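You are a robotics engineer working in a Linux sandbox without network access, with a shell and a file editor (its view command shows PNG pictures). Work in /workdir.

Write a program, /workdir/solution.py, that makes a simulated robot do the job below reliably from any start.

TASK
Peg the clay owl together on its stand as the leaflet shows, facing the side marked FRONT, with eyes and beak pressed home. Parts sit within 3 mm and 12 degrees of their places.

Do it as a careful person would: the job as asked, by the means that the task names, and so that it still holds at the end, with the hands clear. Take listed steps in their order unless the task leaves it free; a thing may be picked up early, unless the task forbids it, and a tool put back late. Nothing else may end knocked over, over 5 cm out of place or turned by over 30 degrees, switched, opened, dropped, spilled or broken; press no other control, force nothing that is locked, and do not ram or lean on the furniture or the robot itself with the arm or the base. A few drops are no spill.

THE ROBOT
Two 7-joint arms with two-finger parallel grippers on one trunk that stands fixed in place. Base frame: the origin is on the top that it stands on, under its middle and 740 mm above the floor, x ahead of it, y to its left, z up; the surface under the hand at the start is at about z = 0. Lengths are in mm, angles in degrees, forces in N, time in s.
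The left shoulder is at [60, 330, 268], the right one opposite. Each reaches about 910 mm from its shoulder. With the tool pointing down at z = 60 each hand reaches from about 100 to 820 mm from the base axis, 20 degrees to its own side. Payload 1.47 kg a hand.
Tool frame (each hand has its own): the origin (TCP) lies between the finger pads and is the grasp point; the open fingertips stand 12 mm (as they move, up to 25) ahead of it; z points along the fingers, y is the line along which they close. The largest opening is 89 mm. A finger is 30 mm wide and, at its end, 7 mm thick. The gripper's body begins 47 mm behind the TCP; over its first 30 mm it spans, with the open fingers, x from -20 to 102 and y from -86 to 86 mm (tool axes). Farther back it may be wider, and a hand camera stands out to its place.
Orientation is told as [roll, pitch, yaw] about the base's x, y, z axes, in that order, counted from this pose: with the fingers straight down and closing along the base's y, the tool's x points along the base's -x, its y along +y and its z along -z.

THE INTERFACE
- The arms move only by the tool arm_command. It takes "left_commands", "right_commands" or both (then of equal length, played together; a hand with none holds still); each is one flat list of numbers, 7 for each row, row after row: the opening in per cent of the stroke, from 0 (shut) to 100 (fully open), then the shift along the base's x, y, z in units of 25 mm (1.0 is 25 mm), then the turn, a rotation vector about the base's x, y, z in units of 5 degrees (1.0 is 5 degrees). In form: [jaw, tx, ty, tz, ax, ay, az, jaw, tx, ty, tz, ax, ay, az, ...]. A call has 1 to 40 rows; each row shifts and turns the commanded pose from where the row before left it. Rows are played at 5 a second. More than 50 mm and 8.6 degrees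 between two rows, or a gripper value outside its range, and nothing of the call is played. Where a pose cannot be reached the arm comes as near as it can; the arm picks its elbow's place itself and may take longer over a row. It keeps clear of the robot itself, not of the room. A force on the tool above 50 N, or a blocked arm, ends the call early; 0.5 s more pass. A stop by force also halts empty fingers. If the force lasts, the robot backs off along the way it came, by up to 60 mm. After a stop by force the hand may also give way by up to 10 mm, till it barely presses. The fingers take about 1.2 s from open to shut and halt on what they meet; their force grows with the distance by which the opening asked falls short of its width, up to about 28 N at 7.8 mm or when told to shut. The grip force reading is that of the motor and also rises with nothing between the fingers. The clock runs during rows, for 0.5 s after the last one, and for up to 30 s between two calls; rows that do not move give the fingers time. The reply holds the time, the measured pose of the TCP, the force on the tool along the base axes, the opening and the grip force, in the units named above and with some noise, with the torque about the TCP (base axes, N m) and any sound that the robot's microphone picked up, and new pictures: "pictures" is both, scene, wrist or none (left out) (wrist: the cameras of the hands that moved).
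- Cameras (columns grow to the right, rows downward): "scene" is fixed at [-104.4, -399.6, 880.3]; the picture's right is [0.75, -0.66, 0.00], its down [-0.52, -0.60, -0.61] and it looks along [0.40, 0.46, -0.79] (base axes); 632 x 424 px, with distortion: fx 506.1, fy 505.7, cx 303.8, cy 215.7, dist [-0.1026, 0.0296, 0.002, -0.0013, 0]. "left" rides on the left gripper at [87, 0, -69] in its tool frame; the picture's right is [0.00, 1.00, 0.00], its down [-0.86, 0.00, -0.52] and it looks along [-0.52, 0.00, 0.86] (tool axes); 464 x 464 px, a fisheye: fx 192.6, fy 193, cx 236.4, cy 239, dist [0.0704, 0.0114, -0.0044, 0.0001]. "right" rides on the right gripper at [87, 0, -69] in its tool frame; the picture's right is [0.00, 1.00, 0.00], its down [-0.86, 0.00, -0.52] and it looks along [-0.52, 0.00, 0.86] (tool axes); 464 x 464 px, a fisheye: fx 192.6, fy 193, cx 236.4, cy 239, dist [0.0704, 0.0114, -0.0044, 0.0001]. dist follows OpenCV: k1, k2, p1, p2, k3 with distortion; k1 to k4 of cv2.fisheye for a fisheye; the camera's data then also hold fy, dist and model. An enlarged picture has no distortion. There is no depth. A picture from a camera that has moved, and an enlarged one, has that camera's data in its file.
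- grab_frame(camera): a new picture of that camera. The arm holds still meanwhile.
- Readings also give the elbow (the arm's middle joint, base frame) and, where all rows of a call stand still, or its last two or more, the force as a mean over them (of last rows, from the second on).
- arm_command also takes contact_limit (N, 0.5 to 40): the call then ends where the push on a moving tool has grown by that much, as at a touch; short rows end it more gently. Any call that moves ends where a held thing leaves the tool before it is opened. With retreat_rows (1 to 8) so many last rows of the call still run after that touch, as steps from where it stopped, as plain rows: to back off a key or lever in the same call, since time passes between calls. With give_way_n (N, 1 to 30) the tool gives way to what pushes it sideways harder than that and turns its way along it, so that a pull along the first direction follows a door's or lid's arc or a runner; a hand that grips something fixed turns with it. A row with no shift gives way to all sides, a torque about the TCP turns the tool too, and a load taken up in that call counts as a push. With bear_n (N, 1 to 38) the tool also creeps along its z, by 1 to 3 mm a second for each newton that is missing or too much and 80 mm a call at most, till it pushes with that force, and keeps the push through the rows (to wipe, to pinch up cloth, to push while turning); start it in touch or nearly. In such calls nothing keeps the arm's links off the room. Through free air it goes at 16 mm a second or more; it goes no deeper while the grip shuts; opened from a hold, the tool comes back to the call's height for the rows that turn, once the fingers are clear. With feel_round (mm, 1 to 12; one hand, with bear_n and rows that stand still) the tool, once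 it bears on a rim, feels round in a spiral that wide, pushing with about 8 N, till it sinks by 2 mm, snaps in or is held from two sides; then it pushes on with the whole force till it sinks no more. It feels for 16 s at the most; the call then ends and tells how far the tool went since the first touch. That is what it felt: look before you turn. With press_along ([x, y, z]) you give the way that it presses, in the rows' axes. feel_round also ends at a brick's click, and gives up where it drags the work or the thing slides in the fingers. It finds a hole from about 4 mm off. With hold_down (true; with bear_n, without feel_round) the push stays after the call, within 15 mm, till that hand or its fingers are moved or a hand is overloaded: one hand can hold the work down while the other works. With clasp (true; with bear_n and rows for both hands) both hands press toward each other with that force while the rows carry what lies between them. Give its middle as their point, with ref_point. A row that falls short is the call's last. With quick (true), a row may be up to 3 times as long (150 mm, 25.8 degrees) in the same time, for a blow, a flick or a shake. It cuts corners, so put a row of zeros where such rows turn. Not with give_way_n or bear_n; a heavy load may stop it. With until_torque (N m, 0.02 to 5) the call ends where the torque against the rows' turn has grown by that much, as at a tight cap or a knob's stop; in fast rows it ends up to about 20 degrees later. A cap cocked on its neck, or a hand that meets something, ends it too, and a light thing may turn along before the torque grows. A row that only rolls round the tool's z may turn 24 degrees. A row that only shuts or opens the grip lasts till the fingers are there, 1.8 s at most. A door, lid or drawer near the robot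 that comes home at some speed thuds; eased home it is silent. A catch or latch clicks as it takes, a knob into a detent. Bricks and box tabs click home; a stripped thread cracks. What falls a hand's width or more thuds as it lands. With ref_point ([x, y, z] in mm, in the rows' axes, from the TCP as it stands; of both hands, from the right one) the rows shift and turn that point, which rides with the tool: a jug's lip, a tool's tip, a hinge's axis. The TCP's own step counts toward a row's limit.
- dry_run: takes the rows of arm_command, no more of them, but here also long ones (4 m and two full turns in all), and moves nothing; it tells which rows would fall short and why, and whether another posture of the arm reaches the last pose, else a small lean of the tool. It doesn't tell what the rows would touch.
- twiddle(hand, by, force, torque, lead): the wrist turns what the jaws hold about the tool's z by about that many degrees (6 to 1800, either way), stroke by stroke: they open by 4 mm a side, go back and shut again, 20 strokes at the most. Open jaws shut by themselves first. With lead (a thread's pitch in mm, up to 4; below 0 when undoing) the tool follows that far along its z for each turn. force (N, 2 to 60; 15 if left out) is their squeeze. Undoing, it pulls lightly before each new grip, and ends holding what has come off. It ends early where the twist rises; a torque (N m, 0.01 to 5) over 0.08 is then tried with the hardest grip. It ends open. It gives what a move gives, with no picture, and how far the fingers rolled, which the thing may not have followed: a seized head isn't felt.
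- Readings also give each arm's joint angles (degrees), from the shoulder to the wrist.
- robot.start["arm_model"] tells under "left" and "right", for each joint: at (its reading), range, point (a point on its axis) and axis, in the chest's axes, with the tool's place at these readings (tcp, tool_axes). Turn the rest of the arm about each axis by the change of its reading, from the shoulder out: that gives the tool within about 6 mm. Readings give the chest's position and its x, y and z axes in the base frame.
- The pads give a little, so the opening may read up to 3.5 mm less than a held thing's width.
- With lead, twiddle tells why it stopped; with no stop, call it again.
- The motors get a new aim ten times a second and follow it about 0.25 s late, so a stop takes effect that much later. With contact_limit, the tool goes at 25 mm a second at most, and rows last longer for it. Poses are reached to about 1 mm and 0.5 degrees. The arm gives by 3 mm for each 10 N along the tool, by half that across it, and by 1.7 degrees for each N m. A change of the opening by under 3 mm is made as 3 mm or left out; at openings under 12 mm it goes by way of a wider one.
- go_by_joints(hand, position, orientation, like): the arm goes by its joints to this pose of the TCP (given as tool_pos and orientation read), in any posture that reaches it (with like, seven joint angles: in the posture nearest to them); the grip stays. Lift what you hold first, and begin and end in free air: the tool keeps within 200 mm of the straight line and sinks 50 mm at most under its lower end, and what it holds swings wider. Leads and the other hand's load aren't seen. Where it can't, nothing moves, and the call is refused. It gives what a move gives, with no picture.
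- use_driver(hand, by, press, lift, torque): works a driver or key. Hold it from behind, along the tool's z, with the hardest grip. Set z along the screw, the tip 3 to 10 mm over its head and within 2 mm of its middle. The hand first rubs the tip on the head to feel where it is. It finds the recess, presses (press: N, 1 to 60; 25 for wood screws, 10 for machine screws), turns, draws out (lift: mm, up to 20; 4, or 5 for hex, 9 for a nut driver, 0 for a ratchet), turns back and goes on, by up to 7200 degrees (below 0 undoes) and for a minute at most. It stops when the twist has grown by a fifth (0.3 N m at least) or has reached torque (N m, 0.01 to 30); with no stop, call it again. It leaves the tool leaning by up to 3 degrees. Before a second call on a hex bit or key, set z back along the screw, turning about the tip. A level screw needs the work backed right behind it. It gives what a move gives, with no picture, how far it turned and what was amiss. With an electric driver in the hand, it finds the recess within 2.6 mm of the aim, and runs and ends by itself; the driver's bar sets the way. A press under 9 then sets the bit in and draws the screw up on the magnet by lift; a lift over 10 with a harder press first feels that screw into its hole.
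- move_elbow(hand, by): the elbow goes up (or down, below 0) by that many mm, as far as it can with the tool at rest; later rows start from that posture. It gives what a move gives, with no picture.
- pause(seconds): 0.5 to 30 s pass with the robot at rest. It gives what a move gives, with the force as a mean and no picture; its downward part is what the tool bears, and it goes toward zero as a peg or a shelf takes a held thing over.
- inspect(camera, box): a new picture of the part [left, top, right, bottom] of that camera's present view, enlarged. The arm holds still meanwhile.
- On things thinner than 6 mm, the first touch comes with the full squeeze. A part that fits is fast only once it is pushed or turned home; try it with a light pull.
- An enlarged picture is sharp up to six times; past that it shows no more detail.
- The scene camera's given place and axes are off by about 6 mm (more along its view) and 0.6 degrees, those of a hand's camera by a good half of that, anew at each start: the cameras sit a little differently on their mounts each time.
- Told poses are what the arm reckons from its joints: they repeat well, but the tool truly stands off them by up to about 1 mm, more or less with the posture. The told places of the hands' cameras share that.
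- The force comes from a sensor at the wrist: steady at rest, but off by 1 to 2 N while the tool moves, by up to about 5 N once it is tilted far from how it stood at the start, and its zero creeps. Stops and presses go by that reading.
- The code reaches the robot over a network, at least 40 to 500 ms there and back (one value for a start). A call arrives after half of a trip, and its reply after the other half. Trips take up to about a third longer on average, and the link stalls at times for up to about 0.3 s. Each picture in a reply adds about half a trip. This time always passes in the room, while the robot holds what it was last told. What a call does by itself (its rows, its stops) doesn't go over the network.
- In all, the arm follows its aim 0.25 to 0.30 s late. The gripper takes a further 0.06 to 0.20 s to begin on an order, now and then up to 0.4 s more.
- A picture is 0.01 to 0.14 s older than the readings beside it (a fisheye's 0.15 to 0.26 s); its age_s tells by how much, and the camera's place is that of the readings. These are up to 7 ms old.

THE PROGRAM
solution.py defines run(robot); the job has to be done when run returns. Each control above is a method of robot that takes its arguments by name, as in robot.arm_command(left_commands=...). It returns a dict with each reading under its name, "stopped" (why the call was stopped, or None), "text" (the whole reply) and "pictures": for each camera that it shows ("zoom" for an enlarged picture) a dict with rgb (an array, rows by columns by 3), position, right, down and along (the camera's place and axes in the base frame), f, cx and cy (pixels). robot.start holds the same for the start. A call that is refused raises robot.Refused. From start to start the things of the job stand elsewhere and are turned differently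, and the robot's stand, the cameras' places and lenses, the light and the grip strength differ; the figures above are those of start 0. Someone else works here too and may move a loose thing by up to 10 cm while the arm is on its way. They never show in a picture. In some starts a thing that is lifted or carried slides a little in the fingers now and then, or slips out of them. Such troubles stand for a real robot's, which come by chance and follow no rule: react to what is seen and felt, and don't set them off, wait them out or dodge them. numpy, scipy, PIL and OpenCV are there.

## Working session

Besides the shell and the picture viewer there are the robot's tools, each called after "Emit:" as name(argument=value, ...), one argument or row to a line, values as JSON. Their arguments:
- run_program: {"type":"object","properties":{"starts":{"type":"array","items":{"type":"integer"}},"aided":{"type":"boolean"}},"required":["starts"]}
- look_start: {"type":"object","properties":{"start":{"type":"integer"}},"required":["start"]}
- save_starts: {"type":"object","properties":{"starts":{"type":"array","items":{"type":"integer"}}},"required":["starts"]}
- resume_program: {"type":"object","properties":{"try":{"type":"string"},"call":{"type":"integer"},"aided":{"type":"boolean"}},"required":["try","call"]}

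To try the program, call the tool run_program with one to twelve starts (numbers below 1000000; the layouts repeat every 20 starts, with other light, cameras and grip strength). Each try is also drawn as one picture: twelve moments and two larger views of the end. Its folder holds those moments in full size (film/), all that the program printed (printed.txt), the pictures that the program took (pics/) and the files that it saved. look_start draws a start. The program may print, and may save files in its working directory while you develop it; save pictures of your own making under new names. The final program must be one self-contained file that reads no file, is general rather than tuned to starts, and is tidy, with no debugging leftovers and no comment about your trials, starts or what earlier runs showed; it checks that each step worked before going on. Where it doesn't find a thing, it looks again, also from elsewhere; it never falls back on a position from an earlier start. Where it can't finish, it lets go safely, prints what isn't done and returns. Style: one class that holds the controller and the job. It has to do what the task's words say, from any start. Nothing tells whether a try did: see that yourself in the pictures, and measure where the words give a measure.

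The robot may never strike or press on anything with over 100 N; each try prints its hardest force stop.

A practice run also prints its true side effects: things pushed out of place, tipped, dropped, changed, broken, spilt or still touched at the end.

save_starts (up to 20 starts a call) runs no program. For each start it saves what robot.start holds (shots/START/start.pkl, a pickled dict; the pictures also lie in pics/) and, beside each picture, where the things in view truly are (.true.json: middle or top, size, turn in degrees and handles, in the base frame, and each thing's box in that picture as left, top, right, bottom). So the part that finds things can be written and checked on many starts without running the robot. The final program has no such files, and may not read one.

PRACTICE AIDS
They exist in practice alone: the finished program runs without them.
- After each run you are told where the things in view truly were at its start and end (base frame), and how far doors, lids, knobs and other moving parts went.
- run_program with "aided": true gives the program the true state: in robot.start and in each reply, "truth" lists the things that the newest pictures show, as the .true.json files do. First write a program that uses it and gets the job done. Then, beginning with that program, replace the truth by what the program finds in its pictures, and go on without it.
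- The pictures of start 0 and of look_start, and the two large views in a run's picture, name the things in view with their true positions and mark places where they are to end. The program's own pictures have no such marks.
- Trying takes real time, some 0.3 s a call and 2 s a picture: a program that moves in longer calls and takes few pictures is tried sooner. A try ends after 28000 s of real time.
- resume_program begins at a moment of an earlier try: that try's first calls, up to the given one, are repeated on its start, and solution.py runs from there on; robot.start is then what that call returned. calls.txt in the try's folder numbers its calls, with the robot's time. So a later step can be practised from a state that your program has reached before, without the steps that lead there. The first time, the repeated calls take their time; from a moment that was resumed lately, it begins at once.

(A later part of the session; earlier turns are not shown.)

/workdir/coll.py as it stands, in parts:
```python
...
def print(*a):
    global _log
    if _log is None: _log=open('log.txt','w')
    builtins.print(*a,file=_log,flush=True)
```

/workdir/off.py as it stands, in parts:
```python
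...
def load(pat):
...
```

```bash
cd /workdir; cat /tmp/s1.txt /tmp/s2.txt | sed 's/ ([0-9]s)//g; s/ (1[0-9]s)//g'; sed -n '/STEP 0/,$p' runs/011_start1/log.txt | grep -v "refit\|STOP stopped\|  off\|  down\|spots\|dots" | sed -E 's/([0-9]\.[0-9]{2})[0-9]+/\1/g; s/ +/ /g' | cut -c1-150
```

```text
0 | foot l0/39 >6/0 | foot r0/1 F LAY r4/39 >9/0 | tail l1/42 >1/50 | body r0/30 >0/30 | wing l0/5 >1/60 | wing l1/5 >2/70 | head r0/0 >0/0 | eye r2/30 >2/64 (20s) | eye r2/30 >5/75 | beak r0/40 >8/50 | tuft NONE@[ 180. -306.    6.] l2/5 >10/89 | tuft NONE@[ 180. -306.    6.] NONE@[ 180. -306.    6.] NONE@[ 180. -306.    6.] NONE@[ 180. -306.    6.] NONE@[ 180. -306.    6.] NONE@[ 180. -306.    6.] NONE@[ 180. -306.    6.] NONE@[ 180. -306.    6.] NONE@[ 180. -306.    6.] NONE@[ 180. -306.    6.] NONE@[ 180. -306.    6.] NONE@[ 180. -306.    6.] NONE@[ 180. -306.    6.] NONE@[ 180. -306.    6.] NONE@[ 180. -306.    6.] NONE@[ 180. -306.    6.] FAILED calls 289 rows 2565
1 | foot r0/39 >3/0 | foot l0/1 F LAY l0/39 >9/0 | tail l0/2 P >0/0 | body l0/30 noaim >0/30 | wing l0/5 >2/70 | wing l1/5 >7/60 | head r0/0 >0/0 | eye r0/40 >6/62 | eye r1/40 >1/71 | beak l3/30 >8/60 | tuft l1/5 P >5/0 (34s) | tuft l2/5 P >5/0 (34s) calls 333 rows 2907
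2 | foot l0/39 noaim >3/0 | foot l4/39 >9/0 | tail l0/2 P >0/0 | body l0/30 >0/30 | wing l0/5 >0/70 | wing r0/7 >1/40 | head r0/0 >0/0 | eye r1/37 >3/90 | eye r2/40 >1/71 | beak l3/30 >9/60 | tuft r1/5 P >5/0 (30s) | tuft l1/5 P >5/0 (37s) calls 309 rows 2792
3 | foot l0/39 >6/0 | foot r0/1 F LAY r0/1 F LAY r0/1 F LAY r0/1 F LAY r0/1 F LAY r0/1 F LAY r4/49 noaim >9/10 (54s) | tail r1/2 P >0/0 | body l0/30 >0/30 | wing NONE@[220.  25.   6.] r0/15 >1/50 | wing NONE@[220.  25.   6.] NONE@[220.  25.   6.] NONE@[220.  25.   6.] NONE@[220.  25.   6.] NONE@[220.  25.   6.] NONE@[220.  25.   6.] NONE@[220.  25.   6.] NONE@[220.  25.   6.] NONE@[220.  25.   6.] NONE@[220.  25.   6.] NONE@[220.  25.   6.] NONE@[220.  25.   6.] NONE@[220.  25.   6.] NONE@[220.  25.   6.] NONE@[220.  25.   6.] NONE@[220.  25.   6.] FAILED (23s) | head r0/0 >0/0 | eye NOSTAGE r4/40 r3/40 >6/51 (39s) | eye l1/40 >3/71 | beak l0/40 >9/50 | tuft l1/5 P >5/0 (37s) | tuft l1/5 P >5/0 (30s) calls 409 rows 3503
4 | foot r0/39 >3/0 | foot l0/49 >9/10 | tail r2/42 >1/50 | body l0/30 noaim >0/30 | wing l0/4 >2/70 | wing l1/5 noaim >0/70 | head r1/10 >0/10 | eye l0/30 >6/69 | eye r2/30 NOSTAGE >5/75 >8/82 NOSTAGE (41s) | beak r0/40 >8/50 | tuft l2/5 >10/90 | tuft l1/5 P >5/0 (31s) calls 304 rows 2825
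5 | foot r4/39 >3/0 | foot l1/15 P >3/0 | tail l1/2 P >0/0 (20s) | body r0/30 >0/30 | wing l1/5 >1/60 | wing l0/5 >0/70 | head r2/10 >0/10 | eye r1/40 >5/50 NOSTAGE (43s) | eye NOSTAGE l1/50 NOSTAGE l1/50 NOSTAGE l1/50 NOSTAGE l2/50 r1/50 >2/67 NOSTAGE (157s) | beak r0/40 >8/50 (31s) | tuft r3/5 >12/90 (24s) | tuft l1/5 P >5/0 (45s) calls 355 rows 3394
6 | foot l1/39 >3/0 | foot l0/49 >9/10 | tail l1/32 >4/60 | body l1/30 >0/30 | wing l0/5 >2/70 | wing l2/5 >2/70 | head r0/0 >0/0 | eye l0/30 >6/69 (23s) | eye l1/40 >2/80 | beak r1/40 >8/50 | tuft l4/5 >10/90 | tuft r1/5 F LAY l2/5 P >5/0 (51s) calls 327 rows 3089
7 | foot l2/25 P >3/0 | foot r0/1 F LAY l2/49 >9/10 | tail r1/42 >1/50 | body l1/30 noaim >0/30 | wing l0/5 >2/70 | wing l1/5 >2/70 | head r2/10 >0/10 | eye l0/30 >6/69 (28s) | eye l1/40 >1/80 | beak r0/40 >8/50 | tuft l2/5 >10/89 (20s) | tuft l1/5 P >5/0 (33s) calls 320 rows 2915
10 | foot l0/12 P noaim >3/0 | foot l0/1 F LAY l0/39 >9/0 | tail r1/42 >1/50 | body l1/40 >1/40 | wing r0/4 >2/70 | wing r0/5 >1/60 | head r0/0 >0/0 | eye l0/40 >6/71 | eye r1/40 >3/71 | beak l0/40 >9/50 | tuft NONE@[293.  88.   8.] NOSTAGE r4/25 NONE@[293.  88.   8.] r5/5 F LAY NONE@[293.  88.   8.] r2/5 P >5/0 (68s) | tuft NONE@[293.  88.   8.] NONE@[293.  88.   8.] NONE@[293.  88.   8.] NONE@[293.  88.   8.] NONE@[293.  88.   8.] NONE@[293.  88.   8.] NONE@[293.  88.   8.] NONE@[293.  88.   8.] NONE@[293.  88.   8.] NONE@[293.  88.   8.] NONE@[293.  88.   8.] NONE@[293.  88.   8.] NONE@[293.  88.   8.] NONE@[293.  88.   8.] NONE@[293.  88.   8.] NONE@[293.  88.   8.] FAILED calls 350 rows 3265
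11 | foot NOSTAGE r1/39 r0/39 >3/0 | foot r0/1 F LAY r0/1 F LAY l0/21 F LAY r0/39 noaim noaim >9/0 (30s) | tail r0/2 P >0/0 | body l0/30 >0/30 | wing NONE@[ 92. 214.   6.] l0/18 P >1/20 (26s) | wing NONE@[ 92. 214.   6.] NONE@[ 92. 214.   6.] NONE@[ 92. 214.   6.] NONE@[ 92. 214.   6.] NONE@[ 92. 214.   6.] NONE@[ 92. 214.   6.] NONE@[ 92. 214.   6.] NONE@[ 92. 214.   6.] NONE@[ 92. 214.   6.] NONE@[ 92. 214.   6.] NONE@[ 92. 214.   6.] NONE@[ 92. 214.   6.] NONE@[ 92. 214.   6.] NONE@[ 92. 214.   6.] NONE@[ 92. 214.   6.] NONE@[ 92. 214.   6.] FAILED (27s) | head l2/10 >0/10 | eye l1/40 >2/71 | eye r2/40 >3/71 | beak l1/40 >9/50 | tuft r2/5 P >5/0 (30s) | tuft l1/5 F LAY l1/15 P >3/0 (59s) calls 389 rows 3431
12 | foot r1/39 >5/0 | foot r0/1 F LAY r0/1 F LAY r4/39 >9/0 | tail r1/42 >1/50 | body r0/30 >0/30 | wing l1/5 >1/60 | wing l0/6 >1/80 | head r0/0 >0/0 | eye r2/0 >4/90 (21s) | eye l1/40 >2/80 | beak r3/30 >7/60 | tuft r4/5 >8/90 | tuft l1/5 P >5/0 (21s) calls 335 rows 3124
13 | foot r1/39 >3/0 | foot NOSTAGE r4/39 l5/39 >9/0 (29s) | tail r0/2 P >0/0 | body r1/30 >0/30 | wing l0/15 >1/50 | wing r0/5 >3/70 | head r0/0 >0/0 | eye l0/30 >6/69 | eye l1/40 >1/80 | beak r1/40 >8/50 | tuft l3/5 >10/90 | tuft l1/5 P >5/0 (25s) calls 324 rows 2999
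14 | foot l0/39 >4/0 | foot l1/12 P >3/0 | tail NOSTAGE r1/2 r2/2 P >0/0 (28s) | body r0/30 >0/30 | wing l1/5 >1/60 | wing l1/7 >1/40 | head l1/0 >0/0 | eye r1/40 >5/50 NOSTAGE (44s) | eye NOSTAGE l2/50 NOSTAGE l1/50 NOSTAGE l1/50 NOSTAGE l1/50 r1/50 >2/67 NOSTAGE (100s) | beak r0/40 >8/50 NOSTAGE (25s) | tuft r3/5 >12/90 (29s) | tuft l2/5 NOSTAGE P P >5/0 (49s) calls 350 rows 3454
15 | foot NOSTAGE r0/39 l0/39 >6/0 | foot l1/59 >6/20 | tail l1/42 >1/50 | body l0/30 >0/30 | wing l0/5 >2/70 | wing r0/22 P noaim >2/10 (24s) | head r0/0 >0/0 | eye r2/30 >2/64 (27s) | eye l1/40 >1/80 | beak r1/40 >8/50 | tuft l2/5 >10/90 (22s) | tuft l1/5 P >3/0 (33s) calls 330 rows 3055
16 | foot r1/0 >3/0 | foot r0/1 LAY LAY LAY LAY LAY F LAY r1/1 LAY LAY LAY LAY F LAY r1/59 >7/20 (24s) | tail l0/2 P >0/0 | body l1/30 >0/30 | wing r0/5 >1/70 | wing r1/5 >0/60 | head r0/0 >0/0 | eye l2/30 >2/75 (43s) | eye r0/10 P >4/59 (112s) | beak l0/40 >8/50 | tuft l1/5 P >5/0 (26s) | tuft r1/5 F LAY l1/15 P >3/0 (45s) calls 385 rows 3528
 131 c90 ==== STEP 0 foot clock 172.0
 134 c90 PLAN foot right direct 6.3 [470.91 54.58 10.3 ] tilts [39.0, 0.0] origin [ 0. -0. 24.99] 20
 148 c98 width 20.1 [0.0, 0.0, 0.4] 27.7
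 151 c101 sought 0.67 0.68
 152 c101 deliver right (2.8, array([-0. , -0.02, -1. ])) None
 185 c117 push 6 [ 0.34 -0.37 2.82] 0.52 [1.9, 1.3, 0.5] 20.1
 187 c119 push 12 [ 0.23 -0.44 0.32] 0.15 [0.3, -0.2, 2.7] 20.1
 191 c125 SEATED foot [ 0.23 -0.08 0.08] 2.5
 191 c125 ==== STEP 1 foot clock 249.2
 195 c125 PLAN foot left lay 30.2 [243.83 -1.83 8.73] tilts [1.0] origin [ 2.57 0. 19.56] 20
 211 c134 width 19.2 [-0.1, 0.1, 0.3] 27.4
 214 c137 deliver left None None
 228 c144 forget foot
 243 c156 examine [420.81 477.88 12.16] orange 389 2 ('foot', 0.96, array([420.72, 480.16, 10.01]), 39, 1.5)
 243 c156 PLAN foot left direct 10.3 [420.72 480.16 10.01] tilts [29.0, 10.0] origin [ 9.19 -0. 25.93] 20
 249 c160 sought 0.66 0.79
 252 c162 width 17.7 [-0.9, -1.3, 1.3] 28.0
 255 c165 deliver left (2.7, array([-0.17, -0.07, -0.98])) None
 301 c189 push 6 [ 0.04 -0.37 10.33] 0.21 [-1.2, 0.1, -0.3] 17.7
 303 c191 push 12 [ 0.15 -0.09 10.43] 0.21 [-1.0, 0.4, 0.0] 17.7
 306 c194 deliver left (6.3, array([-0.15, -0.07, -0.99])) None
 308 c194 no route right 6 300
 353 c216 push 6 [-0.13 0.23 0.18] 0.45 [-0.9, 0.5, 0.2] 17.7
 357 c222 SEATED foot [ 0.56 0.36 -0.43] 1.3
 357 c222 ==== STEP 2 tail clock 457.7
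 358 c222 PLAN tail left pass 11.1 [ 216.15 -180.49 6.21] tilts [3.0, 90.0] origin [-17.2 -0. 20.77] 8
 366 c229 forget tail
 383 c242 examine [ 213.14 -186.75 2.62] brown 597 2 ('tail', 0.98, array([ 215.39, -180.14, 6.91]), 92, 0.7)
 384 c242 PLAN tail left pass 11.1 [ 215.39 -180.14 6.45] tilts [2.0, 90.0] origin [17.2 -0. 19.77] 8
 403 c251 width 8.1 [-0.2, -0.1, 0.3] 28.3
 406 c254 deliver left None ('PASS', 0.4)
 429 c264 width 31.9 [-2.1, 1.2, 1.3] 28.1
 434 c268 deliver right (0.0, array([-0. , 0.01, -1. ])) None
 445 c272 no route left 228 43
 468 c283 push 6 [ 0.04 -0.02 0.14] 0.21 [0.0, -0.1, 0.8] 31.9
 474 c289 SEATED tail [-0.42 -0.03 0.05] 1.3
 474 c289 ==== STEP 3 body clock 615.3
 475 c289 PLAN body left direct 1.0 [397.63 325.34 34.4 ] tilts [30.0, 30.0] origin [-14.5 -0. 29.07] 54
 487 c297 width 53.6 [-0.2, 1.9, -0.8] 27.1
 491 c300 deliver left (0.1, array([-0.5 , -0.01, -0.87])) None
 513 c307 no route right 162 5
 541 c317 push 6 [-0.53 -0.23 -0.01] 0.23 [-3.0, 0.1, -0.5] 53.6
 547 c323 SEATED body [-0.25 -0.23 -0.29] 0.4
 547 c323 ==== STEP 4 wing clock 699.6
 550 c323 PLAN wing left direct 1.9 [497.9 134.86 6.53] tilts [5.0, 70.0] origin [-19.76 -0. 28.26] 35
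 565 c331 width 34.4 [0.1, 0.7, 0.6] 27.8
 569 c334 deliver left (1.1, array([-0. , -0.94, -0.33])) None
 598 c347 push 6 [0.06 0.01 0.17] 0.38 [1.9, 6.2, 2.5] 34.4
 604 c353 SEATED wing [-0.24 -0.06 0.01] 2.1
 604 c353 ==== STEP 5 wing clock 762.8
 606 c353 PLAN wing right direct 7.5 [102.52 33.05 6.1 ] tilts [15.0, 50.0] origin [-7.91 0. 28.69] 23
 630 c365 width 22.9 [0.1, 0.0, 0.0] 28.3
 634 c368 deliver right (3.2, array([ 0. , 0.77, -0.64])) None
 681 c386 push 6 [ 0.19 -0.14 1.41] 0.47 [0.0, 0.4, 0.1] 22.9
 686 c392 SEATED wing [ 0. -0.22 0.15] 2.1
 686 c392 ==== STEP 6 head clock 860.4
 686 c392 PLAN head right direct 0.4 [287.67 203.84 20.41] tilts [0.0, 0.0] origin [ 0. 0. 24.11] 56
 704 c402 width 55.5 [-0.1, 0.0, 0.3] 27.1
 708 c405 deliver right (0.0, array([ 0.01, -0. , -1. ])) None
 734 c418 push 6 [-0.17 -0.38 -0.13] 0.18 [0.0, 0.3, -0.2] 55.5
 739 c424 SEATED head [-0.24 -0.34 0.04] 0.1
 739 c424 ==== STEP 7 eye clock 922.3
 747 c424 PLAN eye right direct 8.4 [ 448.19 -431.81 11.24] tilts [30.0, 61.0] origin [-10.75 -0. 23.88] 21
 764 c433 width 20.8 [0.1, -0.3, 0.1] 27.6
 767 c436 deliver right (6.0, array([ 0.86, -0.1 , -0.49])) None
 797 c450 push 6 [ 0.36 -0.11 3.68] 0.14 [-2.0, 0.8, 0.4] 20.8
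 803 c456 SEATED eye [-0.45 -0.28 3.84] 1.4
 803 c456 PRESS ('left', 0.0, array([ 0.01, -0.26, -0.96]))
 825 c464 SOUND snap
 825 c464 pressed [0.41 0.3 7.13] [-26.0, 7.0, 9.4]
 837 c471 SEATED eye [ 0.08 -0.03 0.62] 0.3
 837 c471 ==== STEP 8 eye clock 1042.4
 846 c471 PLAN eye right direct 13.7 [ 309.29 -245.83 21.19] tilts [50.0, 90.0] origin [-15.45 0. 24.87] 21
 864 c482 width 20.8 [0.2, 0.3, 0.5] 28.1
 867 c485 deliver right (2.5, array([ 0.66, -0.72, -0.21])) None
 895 c499 push 6 [ 0.24 -0.42 1.47] 0.22 [-1.9, -0.5, 0.2] 20.8
 902 c506 SEATED eye [-0.45 -0.16 1.75] 0.4
 902 c506 PRESS ('left', 0.0, array([-0.05, 0.96, -0.26]))
 923 c513 SOUND snap
 923 c513 pressed [-1.25 -2.53 4.93] [-28.4, -1.9, 8.6]
 935 c520 SEATED eye [ 0.07 -0.03 0.55] 1.1
 935 c520 ==== STEP 9 beak clock 1159.8
 941 c520 PLAN beak left direct 20.1 [ 356.31 -243.77 25.56] tilts [40.0, 50.0] origin [-15.21 0. 23.79] 14
 953 c527 width 13.3 [0.1, 3.4, -0.2] 28.0
 956 c530 sought 0.59 0.82
 962 c530 deliver left None None
 980 c537 forget beak
 995 c549 examine [397.16 330.09 8.01] orange 137 2 ('beak', 0.88, array([395.62, 334.03, 7.54]), 92, 0.9)
1012 c549 PLAN beak left pass 31.5 [395.62 334.03 6.92] tilts [2.0, 90.0] origin [17.2 -0. 19.55] 4
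1030 c560 width 4.0 [-0.2, -0.1, -0.3] 25.5
1079 c563 deliver left None ('PASS', 21.5)
1114 c573 width 13.6 [-1.5, 1.0, 0.5] 28.2
1119 c577 sought 0.46 0.55
1120 c577 deliver right (6.3, array([ 0.74, 0.03, -0.67])) None
1140 c586 sought 0.66 0.67
1144 c589 sought 0.64 0.61
1147 c591 push 6 [-0.07 -0.31 3.92] 0.25 [-0.2, 0.2, -0.2] 13.6
1154 c598 sought 0.0 0.18
1163 c603 sought 0.0 0.07
1163 c603 forget beak
1185 c617 examine [155.62 81.06 10. ] brown 94 2 ('beak', 0.93, array([150.21, 81.63, 6.17]), 92, -0.5)
1197 c617 PLAN beak right lay 33.2 [150.21 81.63 6.49] tilts [2.0] origin [ 3.5 -0. 20.96] 14
1207 c623 width 13.3 [-0.3, 0.0, 0.0] 28.3
1226 c626 deliver right None None
1250 c634 forget beak
1254 c634 no route left 172 3
1284 c656 examine [362.03 357.77 7.77] orange 97 2 ('beak', 0.96, array([362.91, 361.67, 8.43]), 94, 1.7)
1296 c656 PLAN beak left lay 32.2 [362.91 361.67 8.43] tilts [4.0] origin [-5. 0. 19.96] 14
1314 c665 width 13.6 [-0.1, 0.1, 0.2] 28.0
1326 c668 deliver left None None
1345 c675 forget beak
1362 c688 examine [420.74 393.64 10.05] orange 133 2 ('beak', 0.95, array([420.51, 391.23, 7.7 ]), 93, 1.0)
1374 c688 PLAN beak left lay 33.1 [420.51 391.23 7. ] tilts [7.0] origin [13.42 0. 20.09] 14
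1385 c694 width 13.6 [-0.6, -0.5, 0.4] 27.4
1388 c697 sought 0.67 0.76
1394 c697 deliver left None None
1406 c704 forget beak
1422 c716 examine [361.9 450.08 8.88] orange 139 2 ('beak', 0.97, array([361.18, 448.73, 7.2 ]), 93, 0.5)
1434 c716 PLAN beak left lay 34.0 [361.18 448.73 6.87] tilts [3.0] origin [ 3.5 -0. 20.96] 14
1444 c722 width 13.6 [-0.4, 0.0, -0.2] 27.7
1463 c725 deliver left None None
1480 c732 forget beak
1495 c744 examine [480.79 393.82 6.57] orange 142 2 ('beak', 0.96, array([479.52, 390.56, 7.2 ]), 93, 0.5)
1507 c744 PLAN beak left lay 32.9 [479.52 390.56 6.86] tilts [3.0] origin [-3.5 0. 19.96] 14
1519 c750 width 13.6 [-0.4, 0.0, -0.3] 27.7
1535 c753 deliver left None None
1552 c760 forget beak
1565 c772 examine [511.78 447.84 10. ] orange 121 2 ('beak', 0.98, array([511.02, 448.5 , 7.6 ]), 93, 0.9)
1573 c772 PLAN beak left lay 32.6 [511.02 448.5 6.97] tilts [3.0] origin [ 3.5 -0. 19.96] 14
1583 c778 width 13.6 [-0.5, 0.1, 0.2] 27.6
1597 c788 forget beak
1600 c790 END {'arm_command': [516, 1049.1], 'inspect': [211, 116.3], 'grab_frame': [63, 33.7]} clock 1915.7
```

View /workdir/runs/011_start1/film.png

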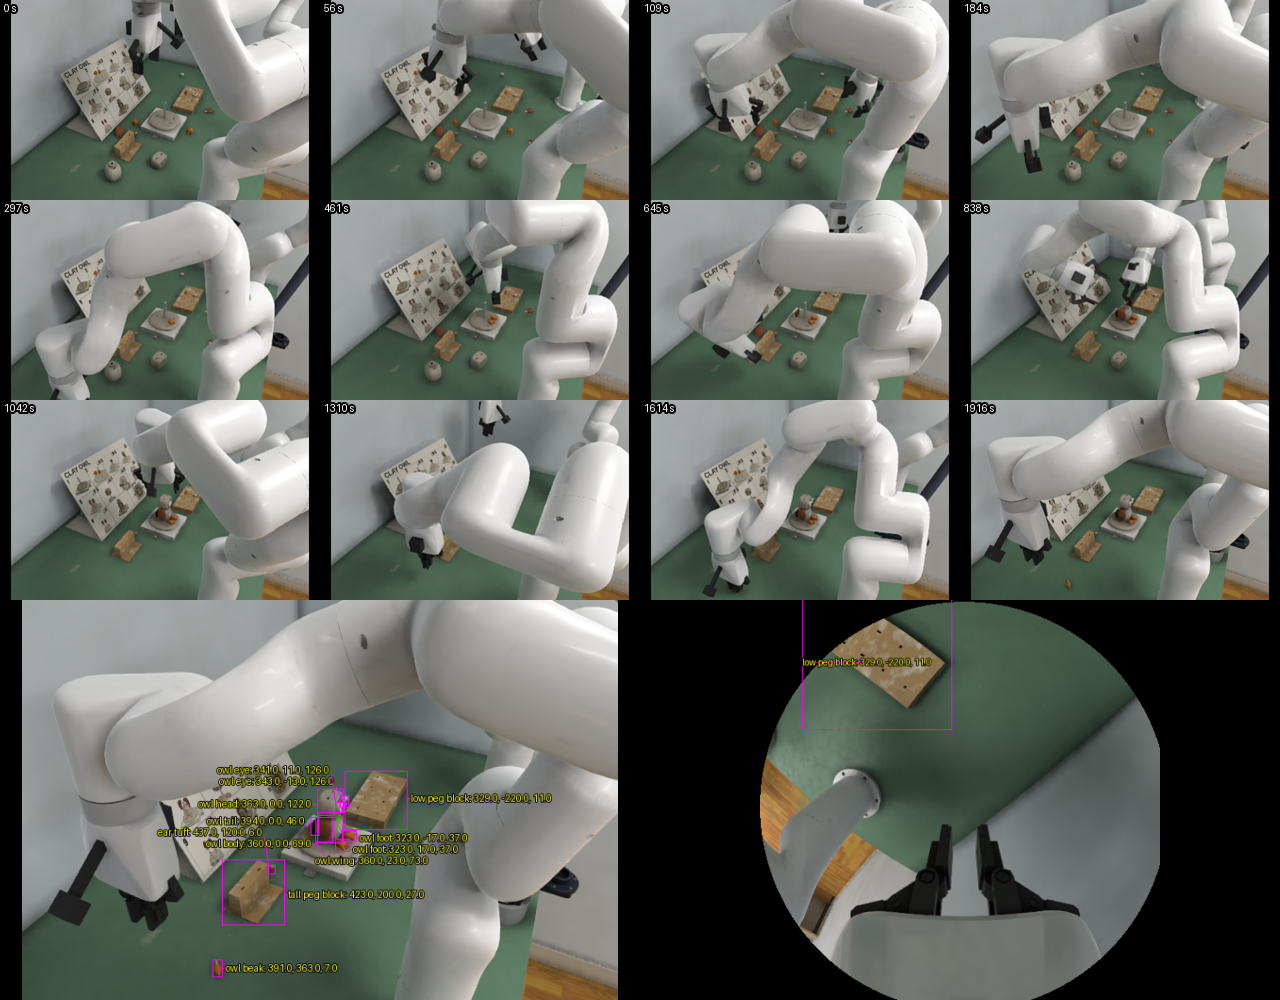

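```bash
cd /workdir; ls runs/011_start1/dbg | grep jpg | awk -F_ '{c=substr($2,2)+0; if ((c>=520&&c<=603)||(c>=180&&c<=192)) print}'; cd runs/011_start1/dbg; python3 - <<'EOF'
import cv2,glob,numpy as np
ims=[]
for p in ('*_c530_*','*_c577_*','*_c586_*','*_c589_*','*_c592_*','*_c598_*'):
    for f in sorted(glob.glob(p+'.jpg')):
        im=cv2.imread(f); ims+=np.split(im,im.shape[1]//464,1)
ims=[cv2.resize(i,(330,330)) for i in ims]
while len(ims)%4: ims.append(ims[0]*0)
cv2.imwrite('/workdir/v/a.jpg',np.vstack([np.hstack(ims[i:i+4]) for i in range(0,len(ims),4)]))
EOF
sed -n '/c577/,/c603/p' ../log.txt | cut -c1-170
```

```text
034_c181_foot.jpg
035_c184_foot.jpg
036_c187_foot.jpg
037_c190_push.jpg
038_c192_push.jpg
091_c520_eye.jpg
092_c525_beak.jpg
093_c530_beak.jpg
094_c549_examine.jpg
095_c558_beak.jpg
096_c563_beak.jpg
097_c571_beak.jpg
098_c577_beak.jpg
099_c586_beak.jpg
100_c589_beak.jpg
101_c592_push.jpg
102_c598_beak.jpg
103_c603_beak.jpg
1119 c577   sought 0.46 0.55
1119 c577   refit beak 1 [(0.46, 70)] [-0.18  0.44 -0.04] 2.731170589799296
1120 c577   deliver right (6.3, array([ 0.74,  0.03, -0.67])) None
1140 c586   sought 0.66 0.67
1140 c586   refit beak 3 [(0.66, 200), (0.94, 289)] [ 0.36 -0.25  1.73] 2.623540288968817
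1141 c586   off [ 1.53  0.15 10.03] 1.8948317576517113 gap 0.0
1144 c589   sought 0.64 0.61
1144 c589   refit beak 2 [(0.64, 108), (0.99, 158)] [-0.15 -0.09  0.  ] 0.21601905766105228
1144 c589   off [ 0.03 -0.17  0.32] 0.12748187465926614 gap 0.2
1147 c591   push 6 [-0.07 -0.31  3.92] 0.25085197948452853 [-0.2, 0.2, -0.2] 13.6
1154 c598   sought 0.0 0.18
1155 c598   refit beak 2 [(0.15, 72), (0.97, 361)] [  9.48 -45.13  21.75] 66.88938713774061
1163 c603   sought 0.0 0.07
```

View /workdir/v/a.jpg

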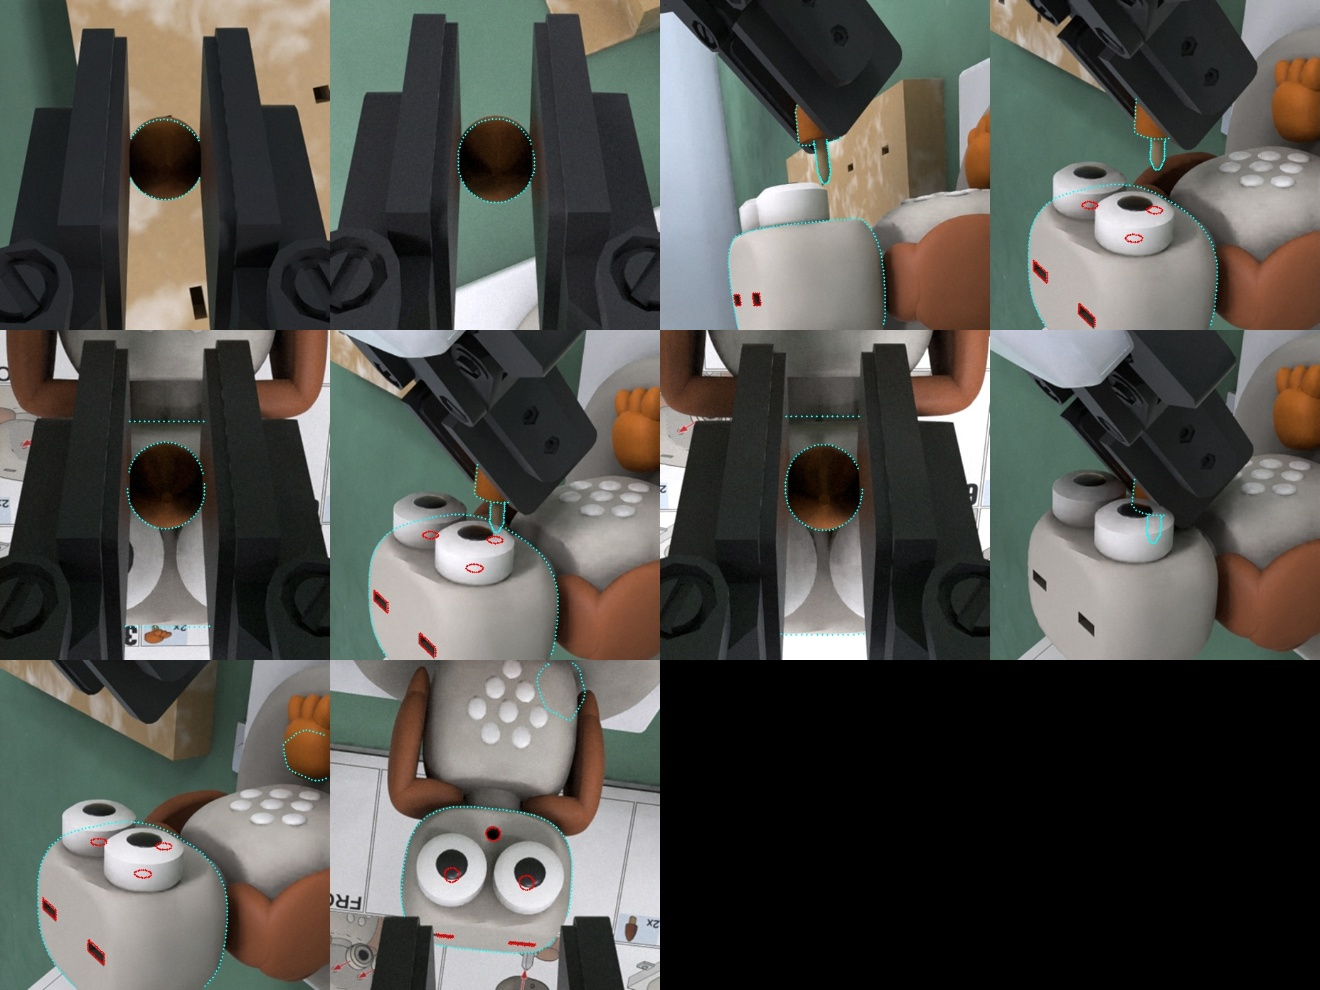

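```bash
cd /workdir && cat > dv.py <<'EOF'
"dv.py RUN size cols n1 n2 ... -> v/a.jpg  (dbg picture numbers)"
import cv2,glob,sys,numpy as np
run=glob.glob('/workdir/runs/%s_*'%sys.argv[1])[0]; size,cols=map(int,sys.argv[2:4]); ims=[]
for p in sys.argv[4:]:
    for f in sorted(glob.glob(run+('/dbg/*_%s_*.jpg'%p if p[0]=='c' else '/dbg/%03d_*.jpg'%int(p)))):
        im=cv2.imread(f); ims+=[cv2.putText(cv2.resize(i,(size,size),interpolation=cv2.INTER_AREA),f.split('/')[-1][:-4],(3,12),0,.4,(255,255,255)) for i in np.split(im,im.shape[1]//464,1)]
cols=min(cols,len(ims))
while len(ims)%cols: ims.append(ims[0]*0)
cv2.imwrite('/workdir/v/a.jpg',np.vstack([np.hstack(ims[i:i+cols]) for i in range(0,len(ims),cols)]))
EOF
cat > lg.sh <<'EOF'
#!/bin/bash
# lg.sh RUN from_call to_call
awk -v a=$2 -v b=$3 '{c=substr($2,2)+0; if (c>=a&&c<=b) print}' /workdir/runs/$1_*/log.txt | sed -E 's/([0-9]\.[0-9]{2})[0-9]+/\1/g; s/ +/ /g; s/the force on the tool changed by as much as was asked.*/LIMIT/' | cut -c1-${4:-170}
EOF
chmod +x lg.sh
python3 dv.py 011 300 4 34 36 38; ./lg.sh 011 165 194; ./lg.sh 011 222 229; ./lg.sh 011 524 530; python3 -c "
import pickle;print(pickle.load(open('shots/1/start.pkl','rb')).keys())"; sed -n '464,465p' runs/011_start1/calls.txt | cut -c1-300; grep -c "QERR\|SHORT" runs/011_start1/log.txt
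```

```text
 254 c165 refit foot 1 [(0.95, 94)] [ 0.37 0.13 -0.44] 1.22
 255 c165 deliver left (2.7, array([-0.17, -0.07, -0.98])) None
 294 c181 refit foot 3 [(0.92, 190), (0.9, 200)] [-0.27 0.11 -1.74] 0.45
 294 c181 off [-0.08 0.94 6.77] 0.29 gap 2.6
 296 c184 refit foot 2 [(0.85, 102), (0.76, 102)] [-0.19 -0.85 0.7 ] 0.83
 296 c184 off [ 0.15 -1.46 0.24] 0.73 gap 2.1
 299 c187 refit foot 2 [(0.8, 90), (0.78, 114)] [ 0.28 0.05 -0.07] 0.29
 299 c187 off [ 0.07 0.24 -0.28] 0.50 gap 2.1
 301 c189 STOP stopped in row 5 (left hand): LIMIT
 301 c189 push 6 [ 0.04 -0.37 10.33] 0.21 [-1.2, 0.1, -0.3] 17.7
 303 c191 STOP stopped in row 5 (left hand): LIMIT
 303 c191 push 12 [ 0.15 -0.09 10.43] 0.21 [-1.0, 0.4, 0.0] 17.7
 306 c194 deliver left (6.3, array([-0.15, -0.07, -0.99])) None
 308 c194 no route right 6 300
 357 c222 refit foot 2 [(0.83, 76), (0.92, 61)] [ 0.52 -0.23 -0.27] 1.04
 357 c222 SEATED foot [ 0.56 0.36 -0.43] 1.3
 357 c222 ==== STEP 2 tail clock 457.7
 358 c222 PLAN tail left pass 11.1 [ 216.15 -180.49 6.21] tilts [3.0, 90.0] origin [-17.2 -0. 20.77] 8
 365 c227 refit tail 1 [(0.82, 104)] [-0.64 0.5 2.43] 0.22
 366 c229 forget tail
 950 c525 refit beak 1 [(0.77, 57)] [1.63 0.05 0.03] 0.05
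 951 c526 down [ 0.14 -0.28 0.6 ] [0.7, 2.9, -0.8]
 953 c527 width 13.3 [0.1, 3.4, -0.2] 28.0
 956 c530 sought 0.59 0.82
 956 c530 refit beak 1 [(0.67, 49)] [ 0.55 -0.74 2.62] 9.00
 962 c530 deliver left None None
dict_keys(['stopped', 'text', 'clock', 'left_tool_pos', 'left_orientation', 'left_force', 'left_wrist_torque', 'left_width', 'left_grasp_force', 'left_joint angles', 'left_elbow', 'right_tool_pos', 'right_orientation', 'right_force', 'right_wrist_torque', 'right_width', 'right_grasp_force', 'right_joint angles', 'right_elbow', 'chest position', 'chest axes', 'pictures', 'arm_model'])
464 1025.1 s arm_command
465 1026.8 s arm_command
0
```

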